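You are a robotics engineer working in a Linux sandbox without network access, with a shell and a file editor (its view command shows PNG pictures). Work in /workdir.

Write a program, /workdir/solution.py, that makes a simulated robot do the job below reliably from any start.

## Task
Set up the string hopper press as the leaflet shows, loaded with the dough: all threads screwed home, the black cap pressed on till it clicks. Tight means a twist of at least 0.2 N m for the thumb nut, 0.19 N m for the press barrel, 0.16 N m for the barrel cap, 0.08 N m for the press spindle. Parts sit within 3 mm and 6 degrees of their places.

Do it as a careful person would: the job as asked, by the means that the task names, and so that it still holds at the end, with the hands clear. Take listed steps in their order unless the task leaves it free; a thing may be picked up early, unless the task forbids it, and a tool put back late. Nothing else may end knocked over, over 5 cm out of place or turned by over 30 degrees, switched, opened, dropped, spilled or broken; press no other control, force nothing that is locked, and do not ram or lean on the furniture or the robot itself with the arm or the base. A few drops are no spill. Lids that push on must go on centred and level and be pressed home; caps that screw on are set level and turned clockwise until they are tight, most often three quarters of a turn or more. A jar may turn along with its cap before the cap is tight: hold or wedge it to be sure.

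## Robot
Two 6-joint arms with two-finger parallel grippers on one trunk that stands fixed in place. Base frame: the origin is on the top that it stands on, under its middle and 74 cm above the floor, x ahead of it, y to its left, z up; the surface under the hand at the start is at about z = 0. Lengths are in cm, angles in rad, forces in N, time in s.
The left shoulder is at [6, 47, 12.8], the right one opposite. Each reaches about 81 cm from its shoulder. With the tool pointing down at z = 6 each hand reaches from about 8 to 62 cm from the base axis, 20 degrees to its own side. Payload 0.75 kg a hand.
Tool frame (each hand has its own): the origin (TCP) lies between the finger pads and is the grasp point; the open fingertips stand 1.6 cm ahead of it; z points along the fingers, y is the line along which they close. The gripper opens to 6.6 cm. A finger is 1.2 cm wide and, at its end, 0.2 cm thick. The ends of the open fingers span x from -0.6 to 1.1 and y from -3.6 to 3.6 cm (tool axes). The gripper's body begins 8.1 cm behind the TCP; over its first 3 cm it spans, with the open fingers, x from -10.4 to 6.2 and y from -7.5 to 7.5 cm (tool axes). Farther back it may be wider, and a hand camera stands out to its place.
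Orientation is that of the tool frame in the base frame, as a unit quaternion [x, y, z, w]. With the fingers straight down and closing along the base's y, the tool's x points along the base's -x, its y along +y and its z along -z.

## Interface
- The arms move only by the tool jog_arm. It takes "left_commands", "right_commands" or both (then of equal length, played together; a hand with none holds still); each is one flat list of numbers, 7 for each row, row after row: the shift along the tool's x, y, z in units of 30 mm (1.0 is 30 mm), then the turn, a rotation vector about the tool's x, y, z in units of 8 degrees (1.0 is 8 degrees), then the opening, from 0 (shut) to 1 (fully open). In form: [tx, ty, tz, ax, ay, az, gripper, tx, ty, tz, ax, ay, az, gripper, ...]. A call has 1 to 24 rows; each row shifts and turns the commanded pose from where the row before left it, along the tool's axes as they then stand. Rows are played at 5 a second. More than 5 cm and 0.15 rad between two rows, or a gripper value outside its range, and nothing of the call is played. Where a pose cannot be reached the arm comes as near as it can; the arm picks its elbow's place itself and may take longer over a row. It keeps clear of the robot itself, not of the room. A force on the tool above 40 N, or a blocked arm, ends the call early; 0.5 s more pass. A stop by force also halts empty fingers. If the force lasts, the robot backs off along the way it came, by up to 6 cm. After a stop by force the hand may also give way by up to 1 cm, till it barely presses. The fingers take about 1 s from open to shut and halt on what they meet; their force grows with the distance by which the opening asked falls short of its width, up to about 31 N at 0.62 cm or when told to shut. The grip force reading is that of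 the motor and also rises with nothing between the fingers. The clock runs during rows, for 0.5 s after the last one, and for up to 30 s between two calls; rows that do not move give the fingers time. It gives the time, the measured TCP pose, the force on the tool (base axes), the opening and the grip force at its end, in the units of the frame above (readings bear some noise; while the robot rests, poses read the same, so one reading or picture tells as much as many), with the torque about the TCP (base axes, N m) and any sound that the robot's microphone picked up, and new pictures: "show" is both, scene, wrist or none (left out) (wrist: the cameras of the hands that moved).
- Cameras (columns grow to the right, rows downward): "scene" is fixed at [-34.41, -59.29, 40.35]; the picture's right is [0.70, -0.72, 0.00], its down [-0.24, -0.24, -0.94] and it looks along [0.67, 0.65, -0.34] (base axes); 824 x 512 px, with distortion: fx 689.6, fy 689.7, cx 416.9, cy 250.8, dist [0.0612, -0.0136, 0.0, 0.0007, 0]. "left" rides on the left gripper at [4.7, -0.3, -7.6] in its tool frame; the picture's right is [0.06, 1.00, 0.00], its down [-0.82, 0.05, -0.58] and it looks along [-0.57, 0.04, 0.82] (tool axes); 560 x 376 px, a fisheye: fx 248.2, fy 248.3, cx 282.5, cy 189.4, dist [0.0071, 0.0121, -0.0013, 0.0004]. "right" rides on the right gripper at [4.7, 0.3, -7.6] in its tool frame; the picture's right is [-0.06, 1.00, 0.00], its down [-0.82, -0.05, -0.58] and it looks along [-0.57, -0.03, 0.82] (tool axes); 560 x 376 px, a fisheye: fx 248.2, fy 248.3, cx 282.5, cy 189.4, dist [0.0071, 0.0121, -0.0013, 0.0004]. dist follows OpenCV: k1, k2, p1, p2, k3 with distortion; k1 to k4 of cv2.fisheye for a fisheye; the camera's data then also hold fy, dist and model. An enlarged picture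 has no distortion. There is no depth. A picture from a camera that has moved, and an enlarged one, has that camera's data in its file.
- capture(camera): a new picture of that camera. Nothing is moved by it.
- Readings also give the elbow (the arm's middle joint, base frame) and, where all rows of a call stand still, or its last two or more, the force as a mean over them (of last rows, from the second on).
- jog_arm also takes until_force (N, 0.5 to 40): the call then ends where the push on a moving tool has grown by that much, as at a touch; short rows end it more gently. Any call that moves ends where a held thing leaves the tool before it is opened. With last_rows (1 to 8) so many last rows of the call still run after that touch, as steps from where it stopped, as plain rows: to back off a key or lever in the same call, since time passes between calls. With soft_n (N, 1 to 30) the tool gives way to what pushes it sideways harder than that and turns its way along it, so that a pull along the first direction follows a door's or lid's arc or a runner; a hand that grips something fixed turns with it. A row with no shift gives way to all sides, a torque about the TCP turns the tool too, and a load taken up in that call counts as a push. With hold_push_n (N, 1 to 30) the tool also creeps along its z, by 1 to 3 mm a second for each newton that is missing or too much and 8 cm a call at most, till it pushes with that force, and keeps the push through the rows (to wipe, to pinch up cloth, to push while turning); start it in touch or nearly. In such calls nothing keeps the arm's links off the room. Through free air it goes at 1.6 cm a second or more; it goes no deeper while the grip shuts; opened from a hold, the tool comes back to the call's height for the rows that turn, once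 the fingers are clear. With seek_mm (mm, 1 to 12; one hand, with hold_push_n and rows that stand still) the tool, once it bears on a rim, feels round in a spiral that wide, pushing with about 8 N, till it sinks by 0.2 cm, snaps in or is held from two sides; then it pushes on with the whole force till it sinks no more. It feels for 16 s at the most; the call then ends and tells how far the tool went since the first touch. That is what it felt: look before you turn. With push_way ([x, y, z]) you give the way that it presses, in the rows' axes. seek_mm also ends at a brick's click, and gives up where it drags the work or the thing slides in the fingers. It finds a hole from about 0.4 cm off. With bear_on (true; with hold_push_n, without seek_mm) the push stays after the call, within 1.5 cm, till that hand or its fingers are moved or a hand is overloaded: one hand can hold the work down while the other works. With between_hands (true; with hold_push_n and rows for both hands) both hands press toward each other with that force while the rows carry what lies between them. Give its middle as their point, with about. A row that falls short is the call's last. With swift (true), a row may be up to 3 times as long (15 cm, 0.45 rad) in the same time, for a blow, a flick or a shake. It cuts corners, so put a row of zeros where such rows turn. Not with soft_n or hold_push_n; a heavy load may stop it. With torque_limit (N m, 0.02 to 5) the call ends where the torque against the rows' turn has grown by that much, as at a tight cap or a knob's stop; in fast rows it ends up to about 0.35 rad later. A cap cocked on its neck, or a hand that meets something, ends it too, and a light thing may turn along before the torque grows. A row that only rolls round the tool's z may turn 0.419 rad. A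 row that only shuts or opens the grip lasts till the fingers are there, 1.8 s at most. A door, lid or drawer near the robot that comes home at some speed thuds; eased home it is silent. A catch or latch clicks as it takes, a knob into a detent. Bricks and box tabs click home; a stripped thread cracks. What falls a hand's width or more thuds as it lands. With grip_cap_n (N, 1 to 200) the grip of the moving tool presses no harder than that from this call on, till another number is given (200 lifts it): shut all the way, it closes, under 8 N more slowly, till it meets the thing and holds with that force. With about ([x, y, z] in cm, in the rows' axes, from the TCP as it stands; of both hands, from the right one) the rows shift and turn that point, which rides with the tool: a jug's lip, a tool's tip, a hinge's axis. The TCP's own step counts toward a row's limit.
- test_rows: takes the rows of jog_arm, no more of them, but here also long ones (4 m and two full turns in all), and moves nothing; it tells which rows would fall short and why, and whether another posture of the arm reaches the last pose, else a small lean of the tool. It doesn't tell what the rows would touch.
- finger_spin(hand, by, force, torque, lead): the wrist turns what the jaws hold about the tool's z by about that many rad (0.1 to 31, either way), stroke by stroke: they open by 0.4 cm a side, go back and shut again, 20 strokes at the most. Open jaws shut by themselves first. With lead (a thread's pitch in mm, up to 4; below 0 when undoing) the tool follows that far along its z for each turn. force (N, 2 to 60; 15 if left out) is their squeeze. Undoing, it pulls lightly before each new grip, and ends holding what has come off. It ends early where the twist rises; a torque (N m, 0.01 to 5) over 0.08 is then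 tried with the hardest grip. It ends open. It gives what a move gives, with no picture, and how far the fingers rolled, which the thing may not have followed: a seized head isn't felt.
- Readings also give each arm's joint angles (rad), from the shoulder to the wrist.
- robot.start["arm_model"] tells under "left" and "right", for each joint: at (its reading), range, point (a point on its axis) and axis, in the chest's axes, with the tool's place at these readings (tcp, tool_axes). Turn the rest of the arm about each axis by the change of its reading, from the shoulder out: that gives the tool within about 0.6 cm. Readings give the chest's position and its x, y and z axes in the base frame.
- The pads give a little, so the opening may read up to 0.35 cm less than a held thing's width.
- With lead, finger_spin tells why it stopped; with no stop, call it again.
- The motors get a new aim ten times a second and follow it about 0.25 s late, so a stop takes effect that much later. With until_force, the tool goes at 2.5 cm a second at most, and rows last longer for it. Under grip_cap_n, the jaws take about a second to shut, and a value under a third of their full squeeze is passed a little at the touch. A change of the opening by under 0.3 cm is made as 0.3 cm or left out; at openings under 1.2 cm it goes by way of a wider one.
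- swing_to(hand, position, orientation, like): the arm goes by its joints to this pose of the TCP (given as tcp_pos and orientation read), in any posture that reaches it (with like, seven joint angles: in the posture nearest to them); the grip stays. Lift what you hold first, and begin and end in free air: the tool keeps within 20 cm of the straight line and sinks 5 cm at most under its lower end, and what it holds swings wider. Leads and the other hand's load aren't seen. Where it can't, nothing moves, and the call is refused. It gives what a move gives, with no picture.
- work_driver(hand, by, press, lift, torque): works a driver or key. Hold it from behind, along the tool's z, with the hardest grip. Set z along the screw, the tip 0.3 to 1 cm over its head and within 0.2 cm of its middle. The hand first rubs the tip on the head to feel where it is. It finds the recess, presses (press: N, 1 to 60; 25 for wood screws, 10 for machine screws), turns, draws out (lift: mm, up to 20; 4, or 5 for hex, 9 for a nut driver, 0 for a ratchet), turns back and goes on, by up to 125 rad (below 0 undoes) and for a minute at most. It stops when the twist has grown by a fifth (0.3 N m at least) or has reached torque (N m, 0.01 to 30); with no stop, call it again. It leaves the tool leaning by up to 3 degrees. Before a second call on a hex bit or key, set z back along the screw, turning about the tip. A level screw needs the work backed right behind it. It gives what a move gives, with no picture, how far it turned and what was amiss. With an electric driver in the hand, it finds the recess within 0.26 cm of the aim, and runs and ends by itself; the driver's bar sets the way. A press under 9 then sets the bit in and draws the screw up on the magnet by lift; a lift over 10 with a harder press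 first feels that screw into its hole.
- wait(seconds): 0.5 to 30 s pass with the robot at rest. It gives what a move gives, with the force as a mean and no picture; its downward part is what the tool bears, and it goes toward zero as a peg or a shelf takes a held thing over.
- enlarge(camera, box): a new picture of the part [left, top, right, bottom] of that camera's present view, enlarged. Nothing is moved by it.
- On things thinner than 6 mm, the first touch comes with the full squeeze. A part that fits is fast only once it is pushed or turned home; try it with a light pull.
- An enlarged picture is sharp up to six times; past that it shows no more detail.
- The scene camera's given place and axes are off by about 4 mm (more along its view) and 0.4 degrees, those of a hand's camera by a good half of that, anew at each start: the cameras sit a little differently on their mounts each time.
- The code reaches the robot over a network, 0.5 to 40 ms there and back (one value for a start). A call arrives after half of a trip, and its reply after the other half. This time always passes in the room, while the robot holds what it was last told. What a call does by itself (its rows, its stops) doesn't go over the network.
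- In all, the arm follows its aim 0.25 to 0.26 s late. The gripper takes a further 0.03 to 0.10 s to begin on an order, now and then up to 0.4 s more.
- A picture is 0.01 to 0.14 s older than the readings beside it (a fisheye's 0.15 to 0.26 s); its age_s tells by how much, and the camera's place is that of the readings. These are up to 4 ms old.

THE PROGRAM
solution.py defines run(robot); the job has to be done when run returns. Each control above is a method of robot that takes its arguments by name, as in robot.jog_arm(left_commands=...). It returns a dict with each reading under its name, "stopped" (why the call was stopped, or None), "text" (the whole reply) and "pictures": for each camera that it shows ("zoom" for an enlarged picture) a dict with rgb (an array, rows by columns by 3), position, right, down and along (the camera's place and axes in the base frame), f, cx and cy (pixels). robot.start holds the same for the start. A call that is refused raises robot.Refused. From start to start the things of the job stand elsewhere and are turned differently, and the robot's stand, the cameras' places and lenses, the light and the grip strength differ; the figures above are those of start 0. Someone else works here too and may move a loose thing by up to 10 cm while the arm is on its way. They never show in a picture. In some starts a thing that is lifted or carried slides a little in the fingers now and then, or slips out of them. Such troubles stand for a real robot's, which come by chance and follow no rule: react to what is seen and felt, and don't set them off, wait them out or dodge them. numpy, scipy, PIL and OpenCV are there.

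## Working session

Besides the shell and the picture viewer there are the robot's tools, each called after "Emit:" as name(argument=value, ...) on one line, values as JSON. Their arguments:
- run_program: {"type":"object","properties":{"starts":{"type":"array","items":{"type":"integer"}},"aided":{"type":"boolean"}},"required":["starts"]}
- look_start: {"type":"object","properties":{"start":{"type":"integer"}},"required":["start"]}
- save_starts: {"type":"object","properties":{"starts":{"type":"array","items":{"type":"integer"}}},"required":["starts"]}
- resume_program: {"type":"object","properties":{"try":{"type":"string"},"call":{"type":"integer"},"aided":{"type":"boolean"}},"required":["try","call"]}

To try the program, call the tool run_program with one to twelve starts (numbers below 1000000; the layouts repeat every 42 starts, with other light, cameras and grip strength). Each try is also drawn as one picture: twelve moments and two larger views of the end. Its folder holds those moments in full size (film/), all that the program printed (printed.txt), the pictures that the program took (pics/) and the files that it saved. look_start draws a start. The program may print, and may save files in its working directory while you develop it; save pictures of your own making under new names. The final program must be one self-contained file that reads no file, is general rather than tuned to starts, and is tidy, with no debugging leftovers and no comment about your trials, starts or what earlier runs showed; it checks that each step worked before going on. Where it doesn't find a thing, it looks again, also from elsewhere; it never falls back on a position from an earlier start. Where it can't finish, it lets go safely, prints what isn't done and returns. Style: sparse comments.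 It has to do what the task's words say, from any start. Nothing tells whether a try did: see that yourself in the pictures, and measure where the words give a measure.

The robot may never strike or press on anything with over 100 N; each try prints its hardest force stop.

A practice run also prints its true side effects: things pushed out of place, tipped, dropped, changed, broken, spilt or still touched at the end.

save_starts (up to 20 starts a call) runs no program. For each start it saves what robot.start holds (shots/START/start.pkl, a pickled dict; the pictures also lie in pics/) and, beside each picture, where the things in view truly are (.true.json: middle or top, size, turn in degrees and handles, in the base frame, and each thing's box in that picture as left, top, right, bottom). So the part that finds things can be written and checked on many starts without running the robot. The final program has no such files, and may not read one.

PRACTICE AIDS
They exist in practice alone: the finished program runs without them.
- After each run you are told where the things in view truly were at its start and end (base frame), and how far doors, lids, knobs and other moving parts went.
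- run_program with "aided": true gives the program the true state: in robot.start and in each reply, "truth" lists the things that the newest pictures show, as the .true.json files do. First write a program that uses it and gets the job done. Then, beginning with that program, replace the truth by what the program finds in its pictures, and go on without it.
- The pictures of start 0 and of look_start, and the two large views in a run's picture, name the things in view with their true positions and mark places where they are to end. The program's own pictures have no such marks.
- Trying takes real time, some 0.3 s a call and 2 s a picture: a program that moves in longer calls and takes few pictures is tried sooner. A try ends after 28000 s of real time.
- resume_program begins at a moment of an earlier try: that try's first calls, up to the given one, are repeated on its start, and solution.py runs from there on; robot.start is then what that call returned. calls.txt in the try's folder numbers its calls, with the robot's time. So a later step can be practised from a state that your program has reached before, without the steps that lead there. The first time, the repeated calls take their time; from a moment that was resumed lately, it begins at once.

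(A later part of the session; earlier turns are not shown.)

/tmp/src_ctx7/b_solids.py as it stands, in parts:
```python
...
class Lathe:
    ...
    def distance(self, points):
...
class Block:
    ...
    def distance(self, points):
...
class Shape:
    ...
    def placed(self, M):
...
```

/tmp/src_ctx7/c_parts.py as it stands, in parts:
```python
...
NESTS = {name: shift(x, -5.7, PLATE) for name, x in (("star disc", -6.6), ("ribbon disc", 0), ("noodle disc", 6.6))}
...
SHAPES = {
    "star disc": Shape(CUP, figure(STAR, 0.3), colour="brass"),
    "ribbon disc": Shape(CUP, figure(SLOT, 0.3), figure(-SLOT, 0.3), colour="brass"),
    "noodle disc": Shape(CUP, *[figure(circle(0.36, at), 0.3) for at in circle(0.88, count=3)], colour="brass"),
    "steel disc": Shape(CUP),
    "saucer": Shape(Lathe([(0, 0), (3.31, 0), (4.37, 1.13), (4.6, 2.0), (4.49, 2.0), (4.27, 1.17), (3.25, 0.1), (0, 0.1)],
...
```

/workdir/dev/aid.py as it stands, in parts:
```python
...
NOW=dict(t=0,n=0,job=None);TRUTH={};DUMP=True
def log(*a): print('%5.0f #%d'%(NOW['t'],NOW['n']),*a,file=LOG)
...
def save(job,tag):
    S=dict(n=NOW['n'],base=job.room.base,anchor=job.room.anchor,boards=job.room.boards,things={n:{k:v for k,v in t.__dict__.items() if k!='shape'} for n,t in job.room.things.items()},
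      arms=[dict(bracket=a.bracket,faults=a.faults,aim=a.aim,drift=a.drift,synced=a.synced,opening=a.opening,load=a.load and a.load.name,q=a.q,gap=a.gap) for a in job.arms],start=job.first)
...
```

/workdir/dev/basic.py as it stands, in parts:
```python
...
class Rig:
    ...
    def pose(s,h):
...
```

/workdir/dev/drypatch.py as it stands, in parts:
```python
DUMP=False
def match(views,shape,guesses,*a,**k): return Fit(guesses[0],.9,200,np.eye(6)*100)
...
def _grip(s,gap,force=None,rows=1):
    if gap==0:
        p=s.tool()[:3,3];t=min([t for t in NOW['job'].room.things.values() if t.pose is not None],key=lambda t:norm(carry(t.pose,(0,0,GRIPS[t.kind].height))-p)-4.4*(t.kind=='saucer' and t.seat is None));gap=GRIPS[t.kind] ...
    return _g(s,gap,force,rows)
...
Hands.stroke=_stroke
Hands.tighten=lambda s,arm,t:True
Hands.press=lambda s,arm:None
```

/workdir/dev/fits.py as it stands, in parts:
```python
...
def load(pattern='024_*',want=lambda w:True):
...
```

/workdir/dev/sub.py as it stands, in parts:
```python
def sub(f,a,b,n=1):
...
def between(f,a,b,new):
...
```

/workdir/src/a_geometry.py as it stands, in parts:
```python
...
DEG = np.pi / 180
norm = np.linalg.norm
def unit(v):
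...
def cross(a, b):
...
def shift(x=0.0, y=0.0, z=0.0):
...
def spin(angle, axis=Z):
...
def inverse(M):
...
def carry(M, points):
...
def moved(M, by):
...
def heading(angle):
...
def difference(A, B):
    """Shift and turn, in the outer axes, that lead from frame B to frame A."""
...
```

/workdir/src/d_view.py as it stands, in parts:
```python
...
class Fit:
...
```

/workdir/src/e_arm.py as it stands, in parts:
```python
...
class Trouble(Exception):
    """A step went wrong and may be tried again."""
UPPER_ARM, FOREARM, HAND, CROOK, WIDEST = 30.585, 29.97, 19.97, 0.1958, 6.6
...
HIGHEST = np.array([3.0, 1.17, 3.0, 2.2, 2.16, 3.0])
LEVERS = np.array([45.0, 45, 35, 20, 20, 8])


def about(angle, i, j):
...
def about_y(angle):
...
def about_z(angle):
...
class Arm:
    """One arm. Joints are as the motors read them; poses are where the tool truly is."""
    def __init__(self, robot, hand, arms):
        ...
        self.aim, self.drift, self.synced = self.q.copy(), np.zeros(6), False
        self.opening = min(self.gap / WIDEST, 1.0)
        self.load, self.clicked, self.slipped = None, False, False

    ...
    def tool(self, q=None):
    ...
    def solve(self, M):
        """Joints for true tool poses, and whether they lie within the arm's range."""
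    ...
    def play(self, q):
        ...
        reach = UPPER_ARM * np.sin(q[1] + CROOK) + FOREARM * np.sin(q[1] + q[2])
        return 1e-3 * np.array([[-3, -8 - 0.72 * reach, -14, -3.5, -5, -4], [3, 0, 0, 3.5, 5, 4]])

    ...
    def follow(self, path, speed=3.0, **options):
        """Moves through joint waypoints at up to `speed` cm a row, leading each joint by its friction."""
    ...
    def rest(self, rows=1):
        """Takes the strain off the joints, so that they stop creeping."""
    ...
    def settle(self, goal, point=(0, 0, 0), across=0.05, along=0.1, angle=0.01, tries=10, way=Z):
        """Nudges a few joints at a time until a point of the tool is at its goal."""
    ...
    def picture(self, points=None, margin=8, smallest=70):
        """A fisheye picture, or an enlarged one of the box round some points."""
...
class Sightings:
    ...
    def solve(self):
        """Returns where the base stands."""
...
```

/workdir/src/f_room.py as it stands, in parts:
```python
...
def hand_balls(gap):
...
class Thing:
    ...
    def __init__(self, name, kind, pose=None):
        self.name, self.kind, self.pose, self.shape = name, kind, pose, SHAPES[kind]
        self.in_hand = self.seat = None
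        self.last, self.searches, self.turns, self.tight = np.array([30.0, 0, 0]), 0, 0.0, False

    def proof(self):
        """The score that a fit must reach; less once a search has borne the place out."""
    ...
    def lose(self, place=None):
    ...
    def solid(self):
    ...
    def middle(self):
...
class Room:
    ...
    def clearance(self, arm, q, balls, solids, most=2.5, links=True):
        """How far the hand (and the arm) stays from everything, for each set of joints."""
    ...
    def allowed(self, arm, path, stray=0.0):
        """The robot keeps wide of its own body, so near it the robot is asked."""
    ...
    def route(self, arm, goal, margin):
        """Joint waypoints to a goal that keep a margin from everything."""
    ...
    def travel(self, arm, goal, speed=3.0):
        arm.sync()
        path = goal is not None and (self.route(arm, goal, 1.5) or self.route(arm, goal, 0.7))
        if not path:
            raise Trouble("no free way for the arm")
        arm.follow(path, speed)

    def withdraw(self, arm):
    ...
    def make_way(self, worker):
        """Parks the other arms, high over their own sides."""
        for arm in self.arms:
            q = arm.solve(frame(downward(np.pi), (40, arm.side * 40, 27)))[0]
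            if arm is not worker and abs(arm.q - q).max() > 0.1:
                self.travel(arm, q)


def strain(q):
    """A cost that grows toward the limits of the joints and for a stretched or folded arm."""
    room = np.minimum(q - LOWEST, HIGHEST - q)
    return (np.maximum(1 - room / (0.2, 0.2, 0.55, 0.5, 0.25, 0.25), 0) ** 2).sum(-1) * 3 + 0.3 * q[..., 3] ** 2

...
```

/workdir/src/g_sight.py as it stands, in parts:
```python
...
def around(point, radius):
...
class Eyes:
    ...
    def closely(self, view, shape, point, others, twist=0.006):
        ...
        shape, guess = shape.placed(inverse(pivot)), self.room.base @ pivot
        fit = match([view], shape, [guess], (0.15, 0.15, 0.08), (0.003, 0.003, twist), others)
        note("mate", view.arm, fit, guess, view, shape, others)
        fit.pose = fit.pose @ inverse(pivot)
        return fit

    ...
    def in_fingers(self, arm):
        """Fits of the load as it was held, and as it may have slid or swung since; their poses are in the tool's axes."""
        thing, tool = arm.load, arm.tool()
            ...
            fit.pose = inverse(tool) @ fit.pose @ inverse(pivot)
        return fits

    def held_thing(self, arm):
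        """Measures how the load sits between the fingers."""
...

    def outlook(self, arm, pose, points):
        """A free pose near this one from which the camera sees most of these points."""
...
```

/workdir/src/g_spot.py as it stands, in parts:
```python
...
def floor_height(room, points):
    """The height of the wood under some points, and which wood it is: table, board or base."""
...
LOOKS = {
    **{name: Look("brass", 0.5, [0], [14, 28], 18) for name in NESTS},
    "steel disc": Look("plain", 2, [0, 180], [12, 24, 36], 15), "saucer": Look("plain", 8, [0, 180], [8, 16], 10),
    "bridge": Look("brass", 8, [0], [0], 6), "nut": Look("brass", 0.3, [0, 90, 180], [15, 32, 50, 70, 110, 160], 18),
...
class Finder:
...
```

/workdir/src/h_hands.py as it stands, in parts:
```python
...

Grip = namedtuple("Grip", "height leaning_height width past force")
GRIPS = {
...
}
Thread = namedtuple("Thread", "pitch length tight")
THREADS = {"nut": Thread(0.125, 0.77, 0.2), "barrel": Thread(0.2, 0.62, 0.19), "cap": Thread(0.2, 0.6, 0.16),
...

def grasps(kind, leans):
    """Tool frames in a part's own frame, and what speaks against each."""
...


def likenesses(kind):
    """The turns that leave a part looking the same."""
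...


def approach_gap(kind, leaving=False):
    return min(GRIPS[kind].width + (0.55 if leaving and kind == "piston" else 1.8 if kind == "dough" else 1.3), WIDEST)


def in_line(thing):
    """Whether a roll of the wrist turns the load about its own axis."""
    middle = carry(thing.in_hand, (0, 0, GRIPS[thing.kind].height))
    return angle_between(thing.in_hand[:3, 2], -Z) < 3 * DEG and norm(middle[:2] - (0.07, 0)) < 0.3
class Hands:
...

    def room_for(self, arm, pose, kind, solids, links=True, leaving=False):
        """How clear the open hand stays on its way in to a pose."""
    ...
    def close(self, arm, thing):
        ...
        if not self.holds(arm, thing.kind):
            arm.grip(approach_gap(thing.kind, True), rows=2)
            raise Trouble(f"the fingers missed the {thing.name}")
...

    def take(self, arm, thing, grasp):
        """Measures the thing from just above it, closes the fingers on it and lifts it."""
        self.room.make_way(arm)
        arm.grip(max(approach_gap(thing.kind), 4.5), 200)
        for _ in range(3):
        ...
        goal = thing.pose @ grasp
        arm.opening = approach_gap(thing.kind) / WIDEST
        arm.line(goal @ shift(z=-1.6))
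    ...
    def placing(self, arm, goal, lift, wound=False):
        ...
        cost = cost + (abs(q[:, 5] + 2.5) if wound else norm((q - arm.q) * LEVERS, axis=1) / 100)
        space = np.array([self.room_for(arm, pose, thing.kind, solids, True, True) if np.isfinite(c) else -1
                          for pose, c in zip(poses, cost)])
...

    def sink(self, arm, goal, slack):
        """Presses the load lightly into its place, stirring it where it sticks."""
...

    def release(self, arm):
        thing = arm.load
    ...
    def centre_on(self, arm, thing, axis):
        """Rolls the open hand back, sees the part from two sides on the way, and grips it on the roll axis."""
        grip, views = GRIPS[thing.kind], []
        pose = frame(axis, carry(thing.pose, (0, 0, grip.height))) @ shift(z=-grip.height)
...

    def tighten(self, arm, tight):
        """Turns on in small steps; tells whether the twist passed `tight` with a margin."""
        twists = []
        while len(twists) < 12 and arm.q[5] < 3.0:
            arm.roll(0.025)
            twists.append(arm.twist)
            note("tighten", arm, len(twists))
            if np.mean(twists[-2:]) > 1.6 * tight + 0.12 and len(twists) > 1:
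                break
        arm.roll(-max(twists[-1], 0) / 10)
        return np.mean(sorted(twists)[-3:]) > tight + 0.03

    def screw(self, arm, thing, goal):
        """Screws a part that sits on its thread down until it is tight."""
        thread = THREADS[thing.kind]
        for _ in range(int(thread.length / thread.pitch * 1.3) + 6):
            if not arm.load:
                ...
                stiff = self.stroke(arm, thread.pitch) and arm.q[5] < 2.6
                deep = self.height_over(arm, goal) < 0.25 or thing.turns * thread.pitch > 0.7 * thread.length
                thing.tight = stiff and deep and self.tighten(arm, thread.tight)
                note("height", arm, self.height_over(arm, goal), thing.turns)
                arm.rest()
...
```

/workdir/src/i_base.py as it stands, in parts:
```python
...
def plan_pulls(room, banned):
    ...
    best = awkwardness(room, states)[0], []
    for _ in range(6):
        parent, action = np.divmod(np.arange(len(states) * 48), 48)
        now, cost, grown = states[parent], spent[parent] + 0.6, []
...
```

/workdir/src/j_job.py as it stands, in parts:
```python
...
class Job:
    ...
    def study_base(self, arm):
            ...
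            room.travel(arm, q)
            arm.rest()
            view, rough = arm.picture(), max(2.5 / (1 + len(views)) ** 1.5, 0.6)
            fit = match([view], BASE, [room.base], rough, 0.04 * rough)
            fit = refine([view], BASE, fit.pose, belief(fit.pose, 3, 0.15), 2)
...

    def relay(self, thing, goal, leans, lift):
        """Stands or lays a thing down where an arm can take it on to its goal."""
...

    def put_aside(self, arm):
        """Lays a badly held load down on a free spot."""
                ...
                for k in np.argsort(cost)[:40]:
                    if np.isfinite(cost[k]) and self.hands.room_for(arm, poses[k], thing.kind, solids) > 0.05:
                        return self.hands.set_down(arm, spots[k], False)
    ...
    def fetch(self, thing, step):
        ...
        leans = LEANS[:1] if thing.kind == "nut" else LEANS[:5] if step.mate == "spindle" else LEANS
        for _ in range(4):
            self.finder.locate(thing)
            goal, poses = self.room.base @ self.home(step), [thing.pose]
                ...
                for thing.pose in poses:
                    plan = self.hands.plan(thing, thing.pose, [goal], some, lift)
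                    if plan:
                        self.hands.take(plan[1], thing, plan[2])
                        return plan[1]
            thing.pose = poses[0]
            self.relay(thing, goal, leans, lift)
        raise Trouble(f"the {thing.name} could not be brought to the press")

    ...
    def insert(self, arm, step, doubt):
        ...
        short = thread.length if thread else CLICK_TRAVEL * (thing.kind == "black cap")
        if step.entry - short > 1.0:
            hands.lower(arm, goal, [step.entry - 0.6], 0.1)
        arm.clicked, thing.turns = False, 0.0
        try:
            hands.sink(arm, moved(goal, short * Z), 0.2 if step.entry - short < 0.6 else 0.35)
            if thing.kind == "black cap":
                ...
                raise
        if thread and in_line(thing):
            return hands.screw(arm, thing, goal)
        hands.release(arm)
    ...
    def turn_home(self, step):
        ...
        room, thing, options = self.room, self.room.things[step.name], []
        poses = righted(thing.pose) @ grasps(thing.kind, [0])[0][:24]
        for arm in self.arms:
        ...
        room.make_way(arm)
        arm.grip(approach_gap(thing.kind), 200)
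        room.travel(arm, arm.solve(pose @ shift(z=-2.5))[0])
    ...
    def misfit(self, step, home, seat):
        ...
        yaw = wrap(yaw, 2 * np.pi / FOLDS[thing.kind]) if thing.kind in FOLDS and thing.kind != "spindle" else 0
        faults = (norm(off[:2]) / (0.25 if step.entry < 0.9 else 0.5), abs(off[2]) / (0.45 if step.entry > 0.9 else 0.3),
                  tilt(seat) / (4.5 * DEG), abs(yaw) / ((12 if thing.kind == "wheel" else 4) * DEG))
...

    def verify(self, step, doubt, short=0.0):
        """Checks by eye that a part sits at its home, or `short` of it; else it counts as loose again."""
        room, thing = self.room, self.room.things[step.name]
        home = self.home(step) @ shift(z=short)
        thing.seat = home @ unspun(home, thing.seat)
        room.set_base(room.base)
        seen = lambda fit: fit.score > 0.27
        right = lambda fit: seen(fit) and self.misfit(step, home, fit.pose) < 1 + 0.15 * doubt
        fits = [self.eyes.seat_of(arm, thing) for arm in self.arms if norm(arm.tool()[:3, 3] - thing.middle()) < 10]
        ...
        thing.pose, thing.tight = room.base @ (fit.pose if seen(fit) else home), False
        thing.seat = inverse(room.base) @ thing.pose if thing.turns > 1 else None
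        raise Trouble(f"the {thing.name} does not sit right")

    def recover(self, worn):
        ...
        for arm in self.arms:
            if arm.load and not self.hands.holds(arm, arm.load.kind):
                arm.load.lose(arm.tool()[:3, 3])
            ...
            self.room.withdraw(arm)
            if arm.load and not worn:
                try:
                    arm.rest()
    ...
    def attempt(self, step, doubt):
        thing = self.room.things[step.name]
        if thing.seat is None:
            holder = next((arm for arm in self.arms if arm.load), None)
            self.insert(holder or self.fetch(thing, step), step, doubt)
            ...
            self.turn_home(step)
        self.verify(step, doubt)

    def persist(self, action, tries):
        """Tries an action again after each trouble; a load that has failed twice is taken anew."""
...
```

```bash
cd /workdir && rm -rf /tmp/src_ctx8 && cp -r src /tmp/src_ctx8 && cat > /tmp/e1.py <<'E'
import sys;sys.path.insert(0,'dev')
from sub import *
# load sag
sub('e_arm.py','''LEVERS = np.array([45.0, 45, 35, 20, 20, 8])
''','''LEVERS = np.array([45.0, 45, 35, 20, 20, 8])
SAG = {"barrel": 15, "cap": 11, "bridge": 10, "piston": 6}
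''')
sub('e_arm.py','''        return 1e-3 * np.array([[-3, -8 - 0.72 * reach, -14, -3.5, -5, -4], [3, 0, 0, 3.5, 5, 4]])''',
'''        sag = SAG.get(self.load.kind, 0) if self.load else 0
        return 1e-3 * np.array([[-3, -8 - 0.72 * reach - sag, -14, -3.5, -5, -4], [3, -sag, 0, 3.5, 5, 4]])''')
sub('e_arm.py','''        self.opening = min(self.gap / WIDEST, 1.0)
''','''        self.opening = min(self.gap / WIDEST, 1.0)
''')
sub('f_room.py','''        path = goal is not None and (self.route(arm, goal, 1.5) or self.route(arm, goal, 0.7))
        if not path:
            raise Trouble("no free way for the arm")
        arm.follow(path, speed)
''','''        for margin in (2.2, 1.5, 0.7)[not arm.load:] if goal is not None else ():
            path = self.route(arm, goal, margin)
            if path:
                return arm.follow(path, speed)
        raise Trouble("no free way for the arm")
''')
sub('f_room.py','''        self.in_hand = self.seat = None
''','''        self.in_hand = self.seat = None
        self.grip = GRIPS[kind]
''')
# sight
between('g_sight.py','''        fit = match([view], shape, [guess], (0.15, 0.15, 0.08), (0.003, 0.003, twist), others)''','''        note("mate"''',
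'''        fit = match([view], shape, [guess], (0.15, 0.15, 0.08), (0.003, 0.003, twist), others)
        if fit.score < 0.3:
            fit = max(fit, match([view], shape, [guess], (0.4, 0.4, 0.1), (0.003, 0.003, twist), others), key=Fit.merit)
''')
sub('g_sight.py','''        """Fits of the load as it was held, and as it may have slid or swung since; their poses are in the tool's axes."""''',
'''        """Fits the load as it was held, or as it may have slid or swung since; the pose is in the tool's axes."""''')
between('g_sight.py','''        return fits

    def held_thing''','''    def outlook''','''        return fits[fits[1].score > fits[0].score + 0.06]

    def held_thing(self, arm):
        """Measures how the load sits between the fingers."""
        thing, fit = arm.load, self.in_fingers(arm)
        if fit.score < min(thing.proof() - 0.05, 0.25):
            thing.searches += 1
            raise Trouble(f"the {thing.name} is not seen in the hand")
        thing.in_hand = fit.pose

    def check_hold(self, arm):
        fit = self.in_fingers(arm)
        slip = difference(fit.pose, arm.load.in_hand)
        if fit.score > 0.27 and (norm(slip[:2]) > 0.25 or abs(slip[2]) > 0.45 or norm(slip[3:5]) > 5 * DEG):
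            raise Trouble(f"the {arm.load.name} has slid in the fingers")

''')
between('h_hands.py','Grip = namedtuple','Thread = namedtuple','''# where the pads meet a part's axis (from above, from the side), its width there, and how far the tips go past
Grip = namedtuple("Grip", "kind height leaning_height width past force play endwise", defaults=(31, 1.3, False))
GRIPS = {grip.kind: grip for grip in [
    *[Grip(name, 0.75, 0.7, 4.0, 0.4, 20) for name in NESTS], Grip("steel disc", 0.83, 0.78, 4.0, 0.33, 20),
    Grip("saucer", 1.63, 1.85, 0.12, 0.4), Grip("bridge", 0.24, 0.24, 5.58, 0.6), Grip("nut", 1.2, 1.2, 2.75, 0.85),
    Grip("dough", 3.2, 2.8, 2.9, 1.0, 2.5, 1.8), Grip("barrel", 7.5, 4.6, 4.8, 0.9), Grip("piston", 2.4, 2.2, 1.38, 0.45),
    Grip("cap", 2.6, 2.6, 2.57, 0.6), Grip("spindle", 5.07, 5.07, 2.76, 0.7), Grip("wheel", 1.2, 1.2, 2.61, 0.4),
    Grip("black cap", 0.8, 0.8, 2.0, 0.45)]}
OTHER_HOLDS = {"spindle": [(3.2, 1.35), (2.0, 1.35)], "barrel": [(2.8, 4.8), (6.2, 4.8)], "piston": [(0.75, 4.0)],
               "cap": [(1.2, 5.7), (0.5, 5.7)], "dough": [(1.6, 2.9)], **{name: [(0.3, 4.0)] for name in [*NESTS, "steel disc"]}}
''')
between('h_hands.py','def grasps(kind, leans):','def likenesses','''def makeshifts(kind):
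    """The usual grip, and others by which a part may be got out of a tight place."""
    usual, length = GRIPS[kind], SHAPES[kind].high[2]
    grips = [usual] + [usual._replace(height=height, leaning_height=height, width=width, past=min(usual.past, 0.3 * width))
                       for height, width in OTHER_HOLDS.get(kind, [])]
    if kind in ("nut", "black cap", "dough", "piston", "cap"):
        grips.append(usual._replace(height=length / 2, width=length - 0.3 * (kind == "dough"), endwise=True))
    return grips + [grip._replace(play=grip.play - 0.75) for grip in grips]


def grasps(grip, leans):
    """Tool frames in a part's own frame, and what speaks against each."""
    kind, frames, drawbacks = grip.kind, [], []
    for lean in [lean for lean in leans if not (grip.endwise and lean)]:
        place = shift(z=grip.leaning_height if abs(lean) > 20 else grip.height) @ spin(grip.endwise * np.pi / 2, X)
        if kind == "saucer":
            place = shift(0, 4.45) @ place @ spin(-15 * DEG, X)
        pad = shift(-0.07 if kind in THREADS and not lean else -PAD_MIDDLE, 0, grip.past - TIPS)
        for back in (0, min(0.5, grip.past - 0.1)):
            for half in (0, np.pi) if kind == "saucer" or grip.endwise else (0,):
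                for roll in (0, np.pi) if kind == "bridge" else np.arange(24) * np.pi / 12:
                    frames.append(spin(roll) @ place @ spin(lean * DEG, Y) @ FLIP @ spin(half) @ pad @ shift(z=-back))
                    drawbacks.append(abs(lean) / 15 + 2.5 * (back > 0))
    return np.reshape(frames, (-1, 4, 4)), np.array(drawbacks)


''')
between('h_hands.py','def approach_gap','def in_line','''def approach_gap(grip, leaving=False):
    return min(grip.width + (0.55 if leaving and grip == GRIPS["piston"] else grip.play), WIDEST)


''')
sub('h_hands.py','(0, 0, GRIPS[thing.kind].height)','(0, 0, thing.grip.height)')
between('h_hands.py','    def room_for(','    def take(','''    def room_for(self, arm, pose, grip, solids, links=True, leaving=False):
        """How clear the open hand stays on its way in to a pose."""
        q, reached = arm.solve([pose @ shift(z=-back) for back in (3.5, 1.2, 0)])
        if not reached.all():
            return -1
        space = self.room.clearance(arm, q, hand_balls(approach_gap(grip, leaving)), solids, 1.0, links).min()
        if links and space > -0.25 and not (self.room.allowed(arm, q[:1], 0.7) and self.room.allowed(arm, q[1:], 0.7)):
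            return -1
        return space

    def room_to_take(self, arm, grip, pose, grasp, solids):
        own = self.room_for(arm, pose @ grasp, grip, SHAPES[grip.kind].placed(pose), False) + 0.3
        return own if own < 0 else min(own, self.room_for(arm, pose @ grasp, grip, solids))

    def plan(self, thing, grip, pose, goal, leans, lift):
        """The best arm and grasp for taking a thing that lies at a pose to its goal."""
        frames, drawbacks = grasps(grip, leans)
        goals, options = goal @ likenesses(thing.kind), []
        for arm in self.room.arms:
            taking = self.costs(arm, pose @ frames, 3.0)[1] + drawbacks
            for k in np.flatnonzero(np.isfinite(taking)):
                setting = self.costs(arm, goals @ frames[k], lift)[1]
                if np.isfinite(setting).any():
                    options.append((taking[k] + setting.min(), arm, frames[k], setting))
        there, best = self.room.solids([thing]), None
        for cost, arm, grasp, setting in sorted(options, key=lambda option: option[0]):
            if best and cost > best[0]:
                break
            space = self.room_to_take(arm, grip, pose, grasp, there)
            for k in np.argsort(setting)[:12] if space > 0.05 else []:
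                if np.isfinite(setting[k]) and self.room_for(arm, goals[k] @ grasp, grip, there, True, True) > -0.1:
                    cost += setting[k] - setting.min() + 4 * max(0.6 - space, 0)
                    if not best or cost < best[0]:
                        best = cost, arm, grasp, goals[k]
                    break
        return best

    def ease(self, arm, thing, grip, pose, lean, lift):
        """The least cost of holding a thing at a pose with one lean of the hand."""
        frames, drawbacks = grasps(grip, [lean])
        costs, solids = self.costs(arm, pose @ frames, lift)[1] + drawbacks / 2, self.room.solids([thing])
        for k in np.argsort(costs):
            if np.isfinite(costs[k]) and self.room_to_take(arm, grip, pose, frames[k], solids) > 0.05:
                return costs[k]
        return np.inf

    def holds(self, arm, grip):
        return abs(arm.gap - grip.width) < (0.6 if grip.kind == "dough" else 0.45) and arm.gap > 0.04 and not arm.slipped

    def close(self, arm, thing):
        grip, held = thing.grip, inverse(arm.tool()) @ thing.pose
        arm.slipped = False
        arm.grip(0, grip.force, 2)
        if not self.holds(arm, grip):
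            arm.grip(approach_gap(grip, True), rows=2)
            raise Trouble(f"the fingers missed the {thing.name}")
        if thing.kind != "saucer":
            held[1, 3] -= carry(held, (0, 0, grip.height))[1]
        thing.lose()
        arm.load, thing.in_hand = thing, held

''')
sub('h_hands.py','def take(self, arm, thing, grasp):','def take(self, arm, thing, grip, grasp):')
sub('h_hands.py','''        arm.grip(max(approach_gap(thing.kind), 4.5), 200)''','''        thing.grip = grip
        arm.grip(max(approach_gap(grip), 4.5), 200)''')
sub('h_hands.py','arm.opening = approach_gap(thing.kind) / WIDEST','arm.opening = approach_gap(grip) / WIDEST')
sub('h_hands.py','''        arm.rest()
        self.close(arm, thing)
        note("grip", arm, goal)''','''        note("settled", arm, goal)
        arm.rest()
        note("rested", arm, goal)
        self.close(arm, thing)
        note("grip", arm, goal)''')
sub('h_hands.py','self.room_for(arm, pose, thing.kind, solids, True, True)','self.room_for(arm, pose, thing.grip, solids, True, True)')
between('h_hands.py','    def sink(','    def release(','''    def dip(self, arm, mouth, depth):
        """Lowers the load into a mouth by the shoulder alone, so that it does not drift; tells whether it went in."""
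        down = np.eye(6)[1] / norm(mouth[:2, 3] - arm.shoulder[:2])
        hover = arm.tool(arm.solve(mouth @ inverse(arm.load.in_hand))[0] - 0.25 * down)
        arm.settle(hover, arm.load.in_hand[:3, 3], 0.05, 0.12, 0.012, 14)
        note("hover", arm, hover)
        arm.follow([arm.q + down * (self.height_over(arm, mouth) + depth)], 0.25)
        note("dip", arm, moved(mouth, -depth * Z) @ inverse(arm.load.in_hand), depth)
        return self.height_over(arm, mouth) < -depth / 2

    def sink(self, arm, goal, entry):
        """Feels the load into a mouth `entry` cm above its goal and presses it lightly in, stirring it where it sticks."""
        thing, ahead = arm.load, 0.14 * unit(cross(arm.tool()[:3, 1], Z))
        back, rock, deep = inverse(thing.in_hand), 0.5 * (thing.kind == "wheel"), entry > 0.6
        for offset in [0 * Z] + deep * [ahead, -ahead, cross(Z, ahead), cross(ahead, Z)]:
            if self.dip(arm, moved(goal, offset + entry * Z), 0.5 if deep else entry + 0.1):
                goal = moved(goal, offset)
                break
        for press, stir in ((0.05, 0), (0.3, 0), (0.3, 0.2), (0.4, 0.4))[not deep:]:
            if self.height_over(arm, goal) < (0.35 if deep and thing.kind != "nut" else 0.2) or arm.clicked:
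                break
            depth = max(self.height_over(arm, goal) - 0.3, 0) if stir else 0
            path = [moved(goal, stir * heading(a) * (a < 7) + (depth - press) * Z) @ spin(rock * stir * np.sin(2 * a) * (a < 7)) @ back
                    for a in np.arange(10 if stir else 1) * 0.8]
            arm.follow(arm.solve(path)[0], 0.25)
            note("sink", arm, goal @ back, press)
        arm.rest()
        off = difference(arm.tool() @ thing.in_hand, goal)
        if (off[2] > (0.3 if thing.kind == "nut" else 0.5) or norm(off[:2]) > 0.4) and not arm.clicked:
            raise Trouble(f"the {thing.name} does not go in")

    def press(self, arm):
        """Pushes the load straight down, harder each time, until it clicks."""
        start = arm.tool()
        for depth in np.arange(0.3, 1.9, 0.3):
            if not arm.clicked:
                arm.follow(arm.solve([moved(start, -depth * Z)])[0], 0.15)
                note("press", arm, start, depth)
        arm.rest()
        if not arm.clicked:
            raise Trouble(f"the {arm.load.name} does not click")

''')
sub('h_hands.py','arm.grip(approach_gap(thing.kind, True), rows=2)','arm.grip(approach_gap(thing.grip, True), rows=2)')
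sub('h_hands.py','grip, views = GRIPS[thing.kind], []','grip, views = thing.grip, []')
between('h_hands.py','    def tighten(','    def screw(','''    def tighten(self, arm, tight):
        """Turns on in small steps till the twist is well past `tight` or the fingers slip; returns the twist reached."""
        arm.rest(3)
        twists = []
        while len(twists) < 16 and arm.q[5] < 3.0:
            arm.roll(0.025)
            twists.append(arm.twist)
            note("tighten", arm, len(twists))
            if np.mean(twists[-2:]) > 1.6 * tight + 0.12 and len(twists) > 1:
                break
        arm.roll(-max(twists[-1], 0) / 10)
        return np.mean(sorted(twists)[-3:])

''')
sub('h_hands.py','''        thread = THREADS[thing.kind]
        for _ in range(int(thread.length / thread.pitch * 1.3) + 6):''','''        thread, twists = THREADS[thing.kind], []
        for _ in range(int(thread.length / thread.pitch * 1.3) + 10):''')
sub('h_hands.py','''                deep = self.height_over(arm, goal) < 0.25 or thing.turns * thread.pitch > 0.7 * thread.length
                thing.tight = stiff and deep and self.tighten(arm, thread.tight)
''','''                if stiff and (self.height_over(arm, goal) < 0.25 or thing.turns * thread.pitch > 0.7 * thread.length):
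                    twists.append(self.tighten(arm, thread.tight))
                    thing.tight = max(twists) > thread.tight + (0.1 if len(twists) < 6 else 0.04)
''')
# job
between('j_job.py','    def relay(','    def put_aside(','''    def plan_relay(self, thing, grip, goal, leans, lift):
        """A way to stand or lay a thing down where an arm can take it on to its goal, if it has one."""
        hands, usual, resting = self.hands, GRIPS[thing.kind], LOOKS[thing.kind].resting
        takings = {(arm, lean): hands.ease(arm, thing, grip, thing.pose, lean, 3.0) for arm in self.arms for lean in ALL_LEANS}
        if np.isinf(min(takings.values())):
            return None
        found = [self.free_spots(thing, np.eye(3), 2.0)] if 0 in resting else []
        found += [self.free_spots(thing, about_z(a) @ about_y(slant * DEG), 4.0)
                  for slant in resting if 45 < slant < 100 for a in np.arange(12) * np.pi / 6]
        spots, space = (np.concatenate(column) for column in zip(*found))
        floor = floor_height(self.room, spots[:, :3] @ np.r_[thing.shape.middle, 1])[0]

        def at_spots(arm, grip, lean, cost):
            if np.isinf(cost):
                return np.full(len(spots), 40.0)
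            poses, balls = spots[:, None] @ grasps(grip, [lean])[0][::3], hand_balls(approach_gap(grip))
            lowest = poses[..., 2, 3] + (poses[..., 2, :3] @ balls[:, :3].T - balls[:, 3]).min(-1)
            return cost + np.where(lowest > floor[:, None] + 0.1, hands.costs(arm, poses, 3.0)[1], 40.0).min(1, initial=40.0)

        cost = 2 * np.min([at_spots(arm, grip, lean, taking) for (arm, lean), taking in takings.items()], 0)
        cost += np.min([at_spots(arm, usual, lean, hands.ease(arm, thing, usual, goal, lean, lift))
                        for arm in self.arms for lean in leans] or [0], 0)
        cost += 2 * (spots[:, 2, 2] < 0.9) - space + norm(spots[:, :3, 3] - thing.middle(), axis=1) / 20
        first = None
        for _ in range(25):
            spot = spots[cost.argmin()]
            cost += 2 * (norm(spots[:, :3, 3] - spot[:3, 3], axis=1) < 7) * (spots[:, :3, 2] @ spot[:3, 2] > 0.8)
            plan = hands.plan(thing, grip, thing.pose, spot, ALL_LEANS, 3.0)
            if plan and (not leans or hands.plan(thing, usual, spot, goal, leans, lift)):
                return plan
            first = first or plan
        return first

    def relay(self, thing, goal=None, leans=(), lift=0.0):
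        """Moves a thing to a better place; tells whether any grip can take it."""
        for grip in makeshifts(thing.kind):
            plan = self.plan_relay(thing, grip, goal, leans, lift)
            if plan:
                _, arm, grasp, spot = plan
                note("relay", arm, spot[:3, 3], spot[:3, 2], thing.name, grip[1:])
                self.hands.take(arm, thing, grip, grasp)
                self.hands.set_down(arm, spot)
                return True
        return False

    def make_room(self, thing):
        """Moves the nearest neighbour of a thing that is hemmed in."""
        gap = lambda other: other.solid().distance(carry(thing.pose, OUTLINES[thing.kind]), 9.0).min()
        others = [other for other in self.room.things.values() if other is not thing and other.pose is not None and other.seat is None]
        for other in sorted(others, key=gap):
            if gap(other) < 8:
                self.finder.locate(other)
                if self.relay(other):
                    return
        raise Trouble(f"no arm can take the {thing.name}")

''')
sub('j_job.py','self.hands.room_for(arm, poses[k], thing.kind, solids)','self.hands.room_for(arm, poses[k], thing.grip, solids)')
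sub('j_job.py','''                    plan = self.hands.plan(thing, thing.pose, [goal], some, lift)
                    if plan:
                        self.hands.take(plan[1], thing, plan[2])''','''                    plan = self.hands.plan(thing, GRIPS[thing.kind], thing.pose, goal, some, lift)
                    if plan:
                        self.hands.take(plan[1], thing, GRIPS[thing.kind], plan[2])''')
sub('j_job.py','''            self.relay(thing, goal, leans, lift)
''','''            if not self.relay(thing, goal, leans, lift):
                self.make_room(thing)
''')
sub('j_job.py','for _ in range(4):\n            self.finder.locate(thing)','for _ in range(6):\n            self.finder.locate(thing)')
sub('j_job.py','''        if step.entry - short > 1.0:
            hands.lower(arm, goal, [step.entry - 0.6], 0.1)
''','')
sub('j_job.py','hands.sink(arm, moved(goal, short * Z), 0.2 if step.entry - short < 0.6 else 0.35)','hands.sink(arm, moved(goal, short * Z), step.entry - short)')
sub('j_job.py','''        if thread and in_line(thing):
            return''','''        if thread and doubt < 3:
            self.eyes.check_hold(arm)
        if thread and in_line(thing):
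            return''')
sub('j_job.py','grasps(thing.kind, [0])[0][:24]','grasps(thing.grip, [0])[0][:24]')
sub('j_job.py','arm.grip(approach_gap(thing.kind), 200)','arm.grip(approach_gap(thing.grip), 200)')
sub('j_job.py','(0.25 if step.entry < 0.9 else 0.5)','(0.22 if step.entry < 0.5 else 0.3 if step.entry < 0.9 else 0.5)')
sub('j_job.py','''    def verify(self, step, doubt, short=0.0):
        """Checks by eye that a part sits at its home, or `short` of it; else it counts as loose again."""
        room, thing = self.room, self.room.things[step.name]
        home = self.home(step) @ shift(z=short)
''','''    def verify(self, step, doubt):
        """Checks by eye that a part sits at its home, or on its thread above it; else it counts as loose again."""
        room, thing, home = self.room, self.room.things[step.name], self.home(step)
        if thing.kind in THREADS and not thing.tight:
            home = home @ shift(z=np.clip(thing.seat[2, 3] - home[2, 3], 0, THREADS[thing.kind].length))
''')
sub('j_job.py','1 + 0.15 * doubt','1 + 0.03 * doubt ** 2')
sub('j_job.py','''        thing.seat = inverse(room.base) @ thing.pose if thing.turns > 1 else None
''','''        thing.turns -= 1
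        thing.seat = inverse(room.base) @ thing.pose if thing.turns > 0 else None
''')
sub('j_job.py','self.hands.holds(arm, arm.load.kind)','self.hands.holds(arm, arm.load.grip)')
sub('j_job.py','''            if arm.load and not worn:
''','''            worn |= bool(arm.load) and arm.load.grip != GRIPS[arm.load.kind]
            if arm.load and not worn:
''')
between('j_job.py','''        if thing.seat is None:
            holder''','''        self.verify(step, doubt)

    def persist''','''        for arm in self.arms:
            if arm.load and arm.load is not thing:
                self.put_aside(arm)
        if thing.seat is None:
            holder = next((arm for arm in self.arms if arm.load), None)
            self.insert(holder or self.fetch(thing, step), step, doubt)
        if thing.kind in THREADS and not thing.tight:
            self.verify(step, doubt)
            self.turn_home(step)
''')
E
python /tmp/e1.py && cat >> dev/aid.py <<'E'
CALLS=[]
_send=Arm.call
def _rec(self,name,**k):
    aim=self.aim;r=_send(self,name,**k)
    if name in('jog_arm','swing_to'): CALLS.append((NOW['n'],self.hand,sys._getframe(2).f_code.co_name,aim,self.q,self.force,self.drift.copy(),self.gap))
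    return r
Arm.call=_rec
_save=save
def save(job,tag): _save(job,tag);pickle.dump(CALLS,open('calls.pkl','wb'))
_holds=Hands.holds
def _hl(s,arm,grip):
    ok=_holds(s,arm,grip)
    if not ok and DUMP:
        cv2.imwrite('fit_%04d.jpg'%(NOW['n']+1),arm.picture(around(arm.tool()[:3,3],4)).rgb[...,::-1]);log('not held: gap',arm.gap)
    return ok
Hands.holds=_hl
_note0=note
def note(what,arm,*a):
    if what=='tighten' and DUMP and TRUTH:
        arm.picture();t=min(TRUTH[arm.load.kind],key=lambda t:norm(arm.tool()[:3,3]-t['centre']));a+=(t['yaw'],TRUTH['base'][0]['yaw'])
    _note0(what,arm,*a)
E
sed -i 's/GRIPS\[t.kind\].height/t.grip.height/; s/gap=GRIPS\[t.kind\].width/gap=t.grip.width/; s/Hands.tighten=lambda s,arm,t:True/Hands.tighten=lambda s,arm,t:1/' dev/drypatch.py
sed -i "s/if k!='shape'} for n,t in job.room.things/if k not in('shape','grip')} for n,t in job.room.things/" dev/aid.py
bash dev/all.sh; cat /tmp/d1.txt /tmp/d2.txt | tail -22
```

```text
1: second nut tests 480|relay l [36.  0.  0.] [0. 0. 1.] second nut (1.2, 1.2, 2.75, 0.85, 31,
4: second nut tests 1207|relay l [36.  0.  0.] [0. 0. 1.] second nut (1.2, 1.2, 2.75, 0.85, 31,|black cap tests 1244|relay r [ 44.  -20.    0.9] [0. 0. 1.] black cap (0.8, 0.8, 2.0, 0.45,
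6: second nut tests 1622|relay l [34.  2.  0.] [0. 0. 1.] second nut (1.2, 1.2, 2.75, 0.85, 31,
8: second nut tests 1896|relay l [38. 16.  0.] [0. 0. 1.] second nut (1.2, 1.2, 2.75, 0.85, 31,
9: barrel tests 2139|relay r [ 37.87 -38.31   2.93] [ 0.5  -0.86 -0.06] barrel (7.5, 4.6, 4|spindle tests 2161|relay r [37.96 -5.54  0.62] [0.49 0.85 0.17] spindle (5.07, 5.07, 2.76
10: second nut tests 242|relay l [36.  0.  0.] [0. 0. 1.] second nut (1.2, 1.2, 2.75, 0.85, 31,
12: black cap tests 566|relay r [  8.81 -14.     1.  ] [-1.  0.  0.] black cap (0.8, 0.8, 2.0,|relay r [  8. -14.   0.] [0. 0. 1.] black cap (0.8, 0.8, 2.0, 0.45, 31
14: second nut tests 1382|relay l [42.  24.   0.9] [0. 0. 1.] second nut (1.2, 1.2, 2.75, 0.85, 
15: spindle tests 1631|relay r [ 40. -40.   0.] [0. 0. 1.] black cap (0.8, 0.8, 2.0, 0.45, 31|TROUBLE the spindle could not be brought to the press|relay r [ 40. -40.   0.] [0. 0. 1.] black cap (0.8, 0.8, 2.0, 0.45, 31|TROUBLE the spindle could not be brought to the press|relay r [ 40. -40.   0.] [0. 0. 1.] black cap (0.8, 0.8, 2.0, 0.45, 31|TROUBLE the spindle could not be brought to the press
18: spindle tests 2431|relay r [ 36.   -37.92   0.62] [-0.   -0.99  0.17] spindle (3.2, 3.2, 
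19: first nut tests 2527|relay l [26.  34.   0.9] [0. 0. 1.] first nut (1.2, 1.2, 2.75, 0.85, 3
start 0 sim 1038 calls 968 pics 188 cpu 8.3
start 1 sim 1069 calls 1147 pics 190 cpu 11.0
start 2 sim 1068 calls 1069 pics 190 cpu 8.2
start 3 sim 1001 calls 901 pics 178 cpu 7.9
start 4 sim 1109 calls 1117 pics 195 cpu 12.5
start 5 sim 1038 calls 1013 pics 183 cpu 7.9
start 6 sim 1093 calls 987 pics 190 cpu 9.8
start 7 sim 1014 calls 812 pics 186 cpu 8.7
start 8 sim 1086 calls 1017 pics 193 cpu 10.5
start 9 sim 1132 calls 1126 pics 198 cpu 11.7
start 10 sim 1068 calls 1090 pics 188 cpu 9.0
start 11 sim 1009 calls 917 pics 183 cpu 7.4
start 12 sim 1135 calls 1500 pics 198 cpu 14.8
start 13 sim 990 calls 1021 pics 178 cpu 7.4
start 14 sim 1066 calls 862 pics 193 cpu 9.8
gave up spindle
start 15 sim 3468 calls 2804 pics 488 cpu 166.6
start 16 sim 1072 calls 1081 pics 187 cpu 8.9
start 17 sim 1002 calls 1037 pics 176 cpu 8.6
start 18 sim 1130 calls 1063 pics 195 cpu 11.5
start 19 sim 1036 calls 1045 pics 186 cpu 9.5
```

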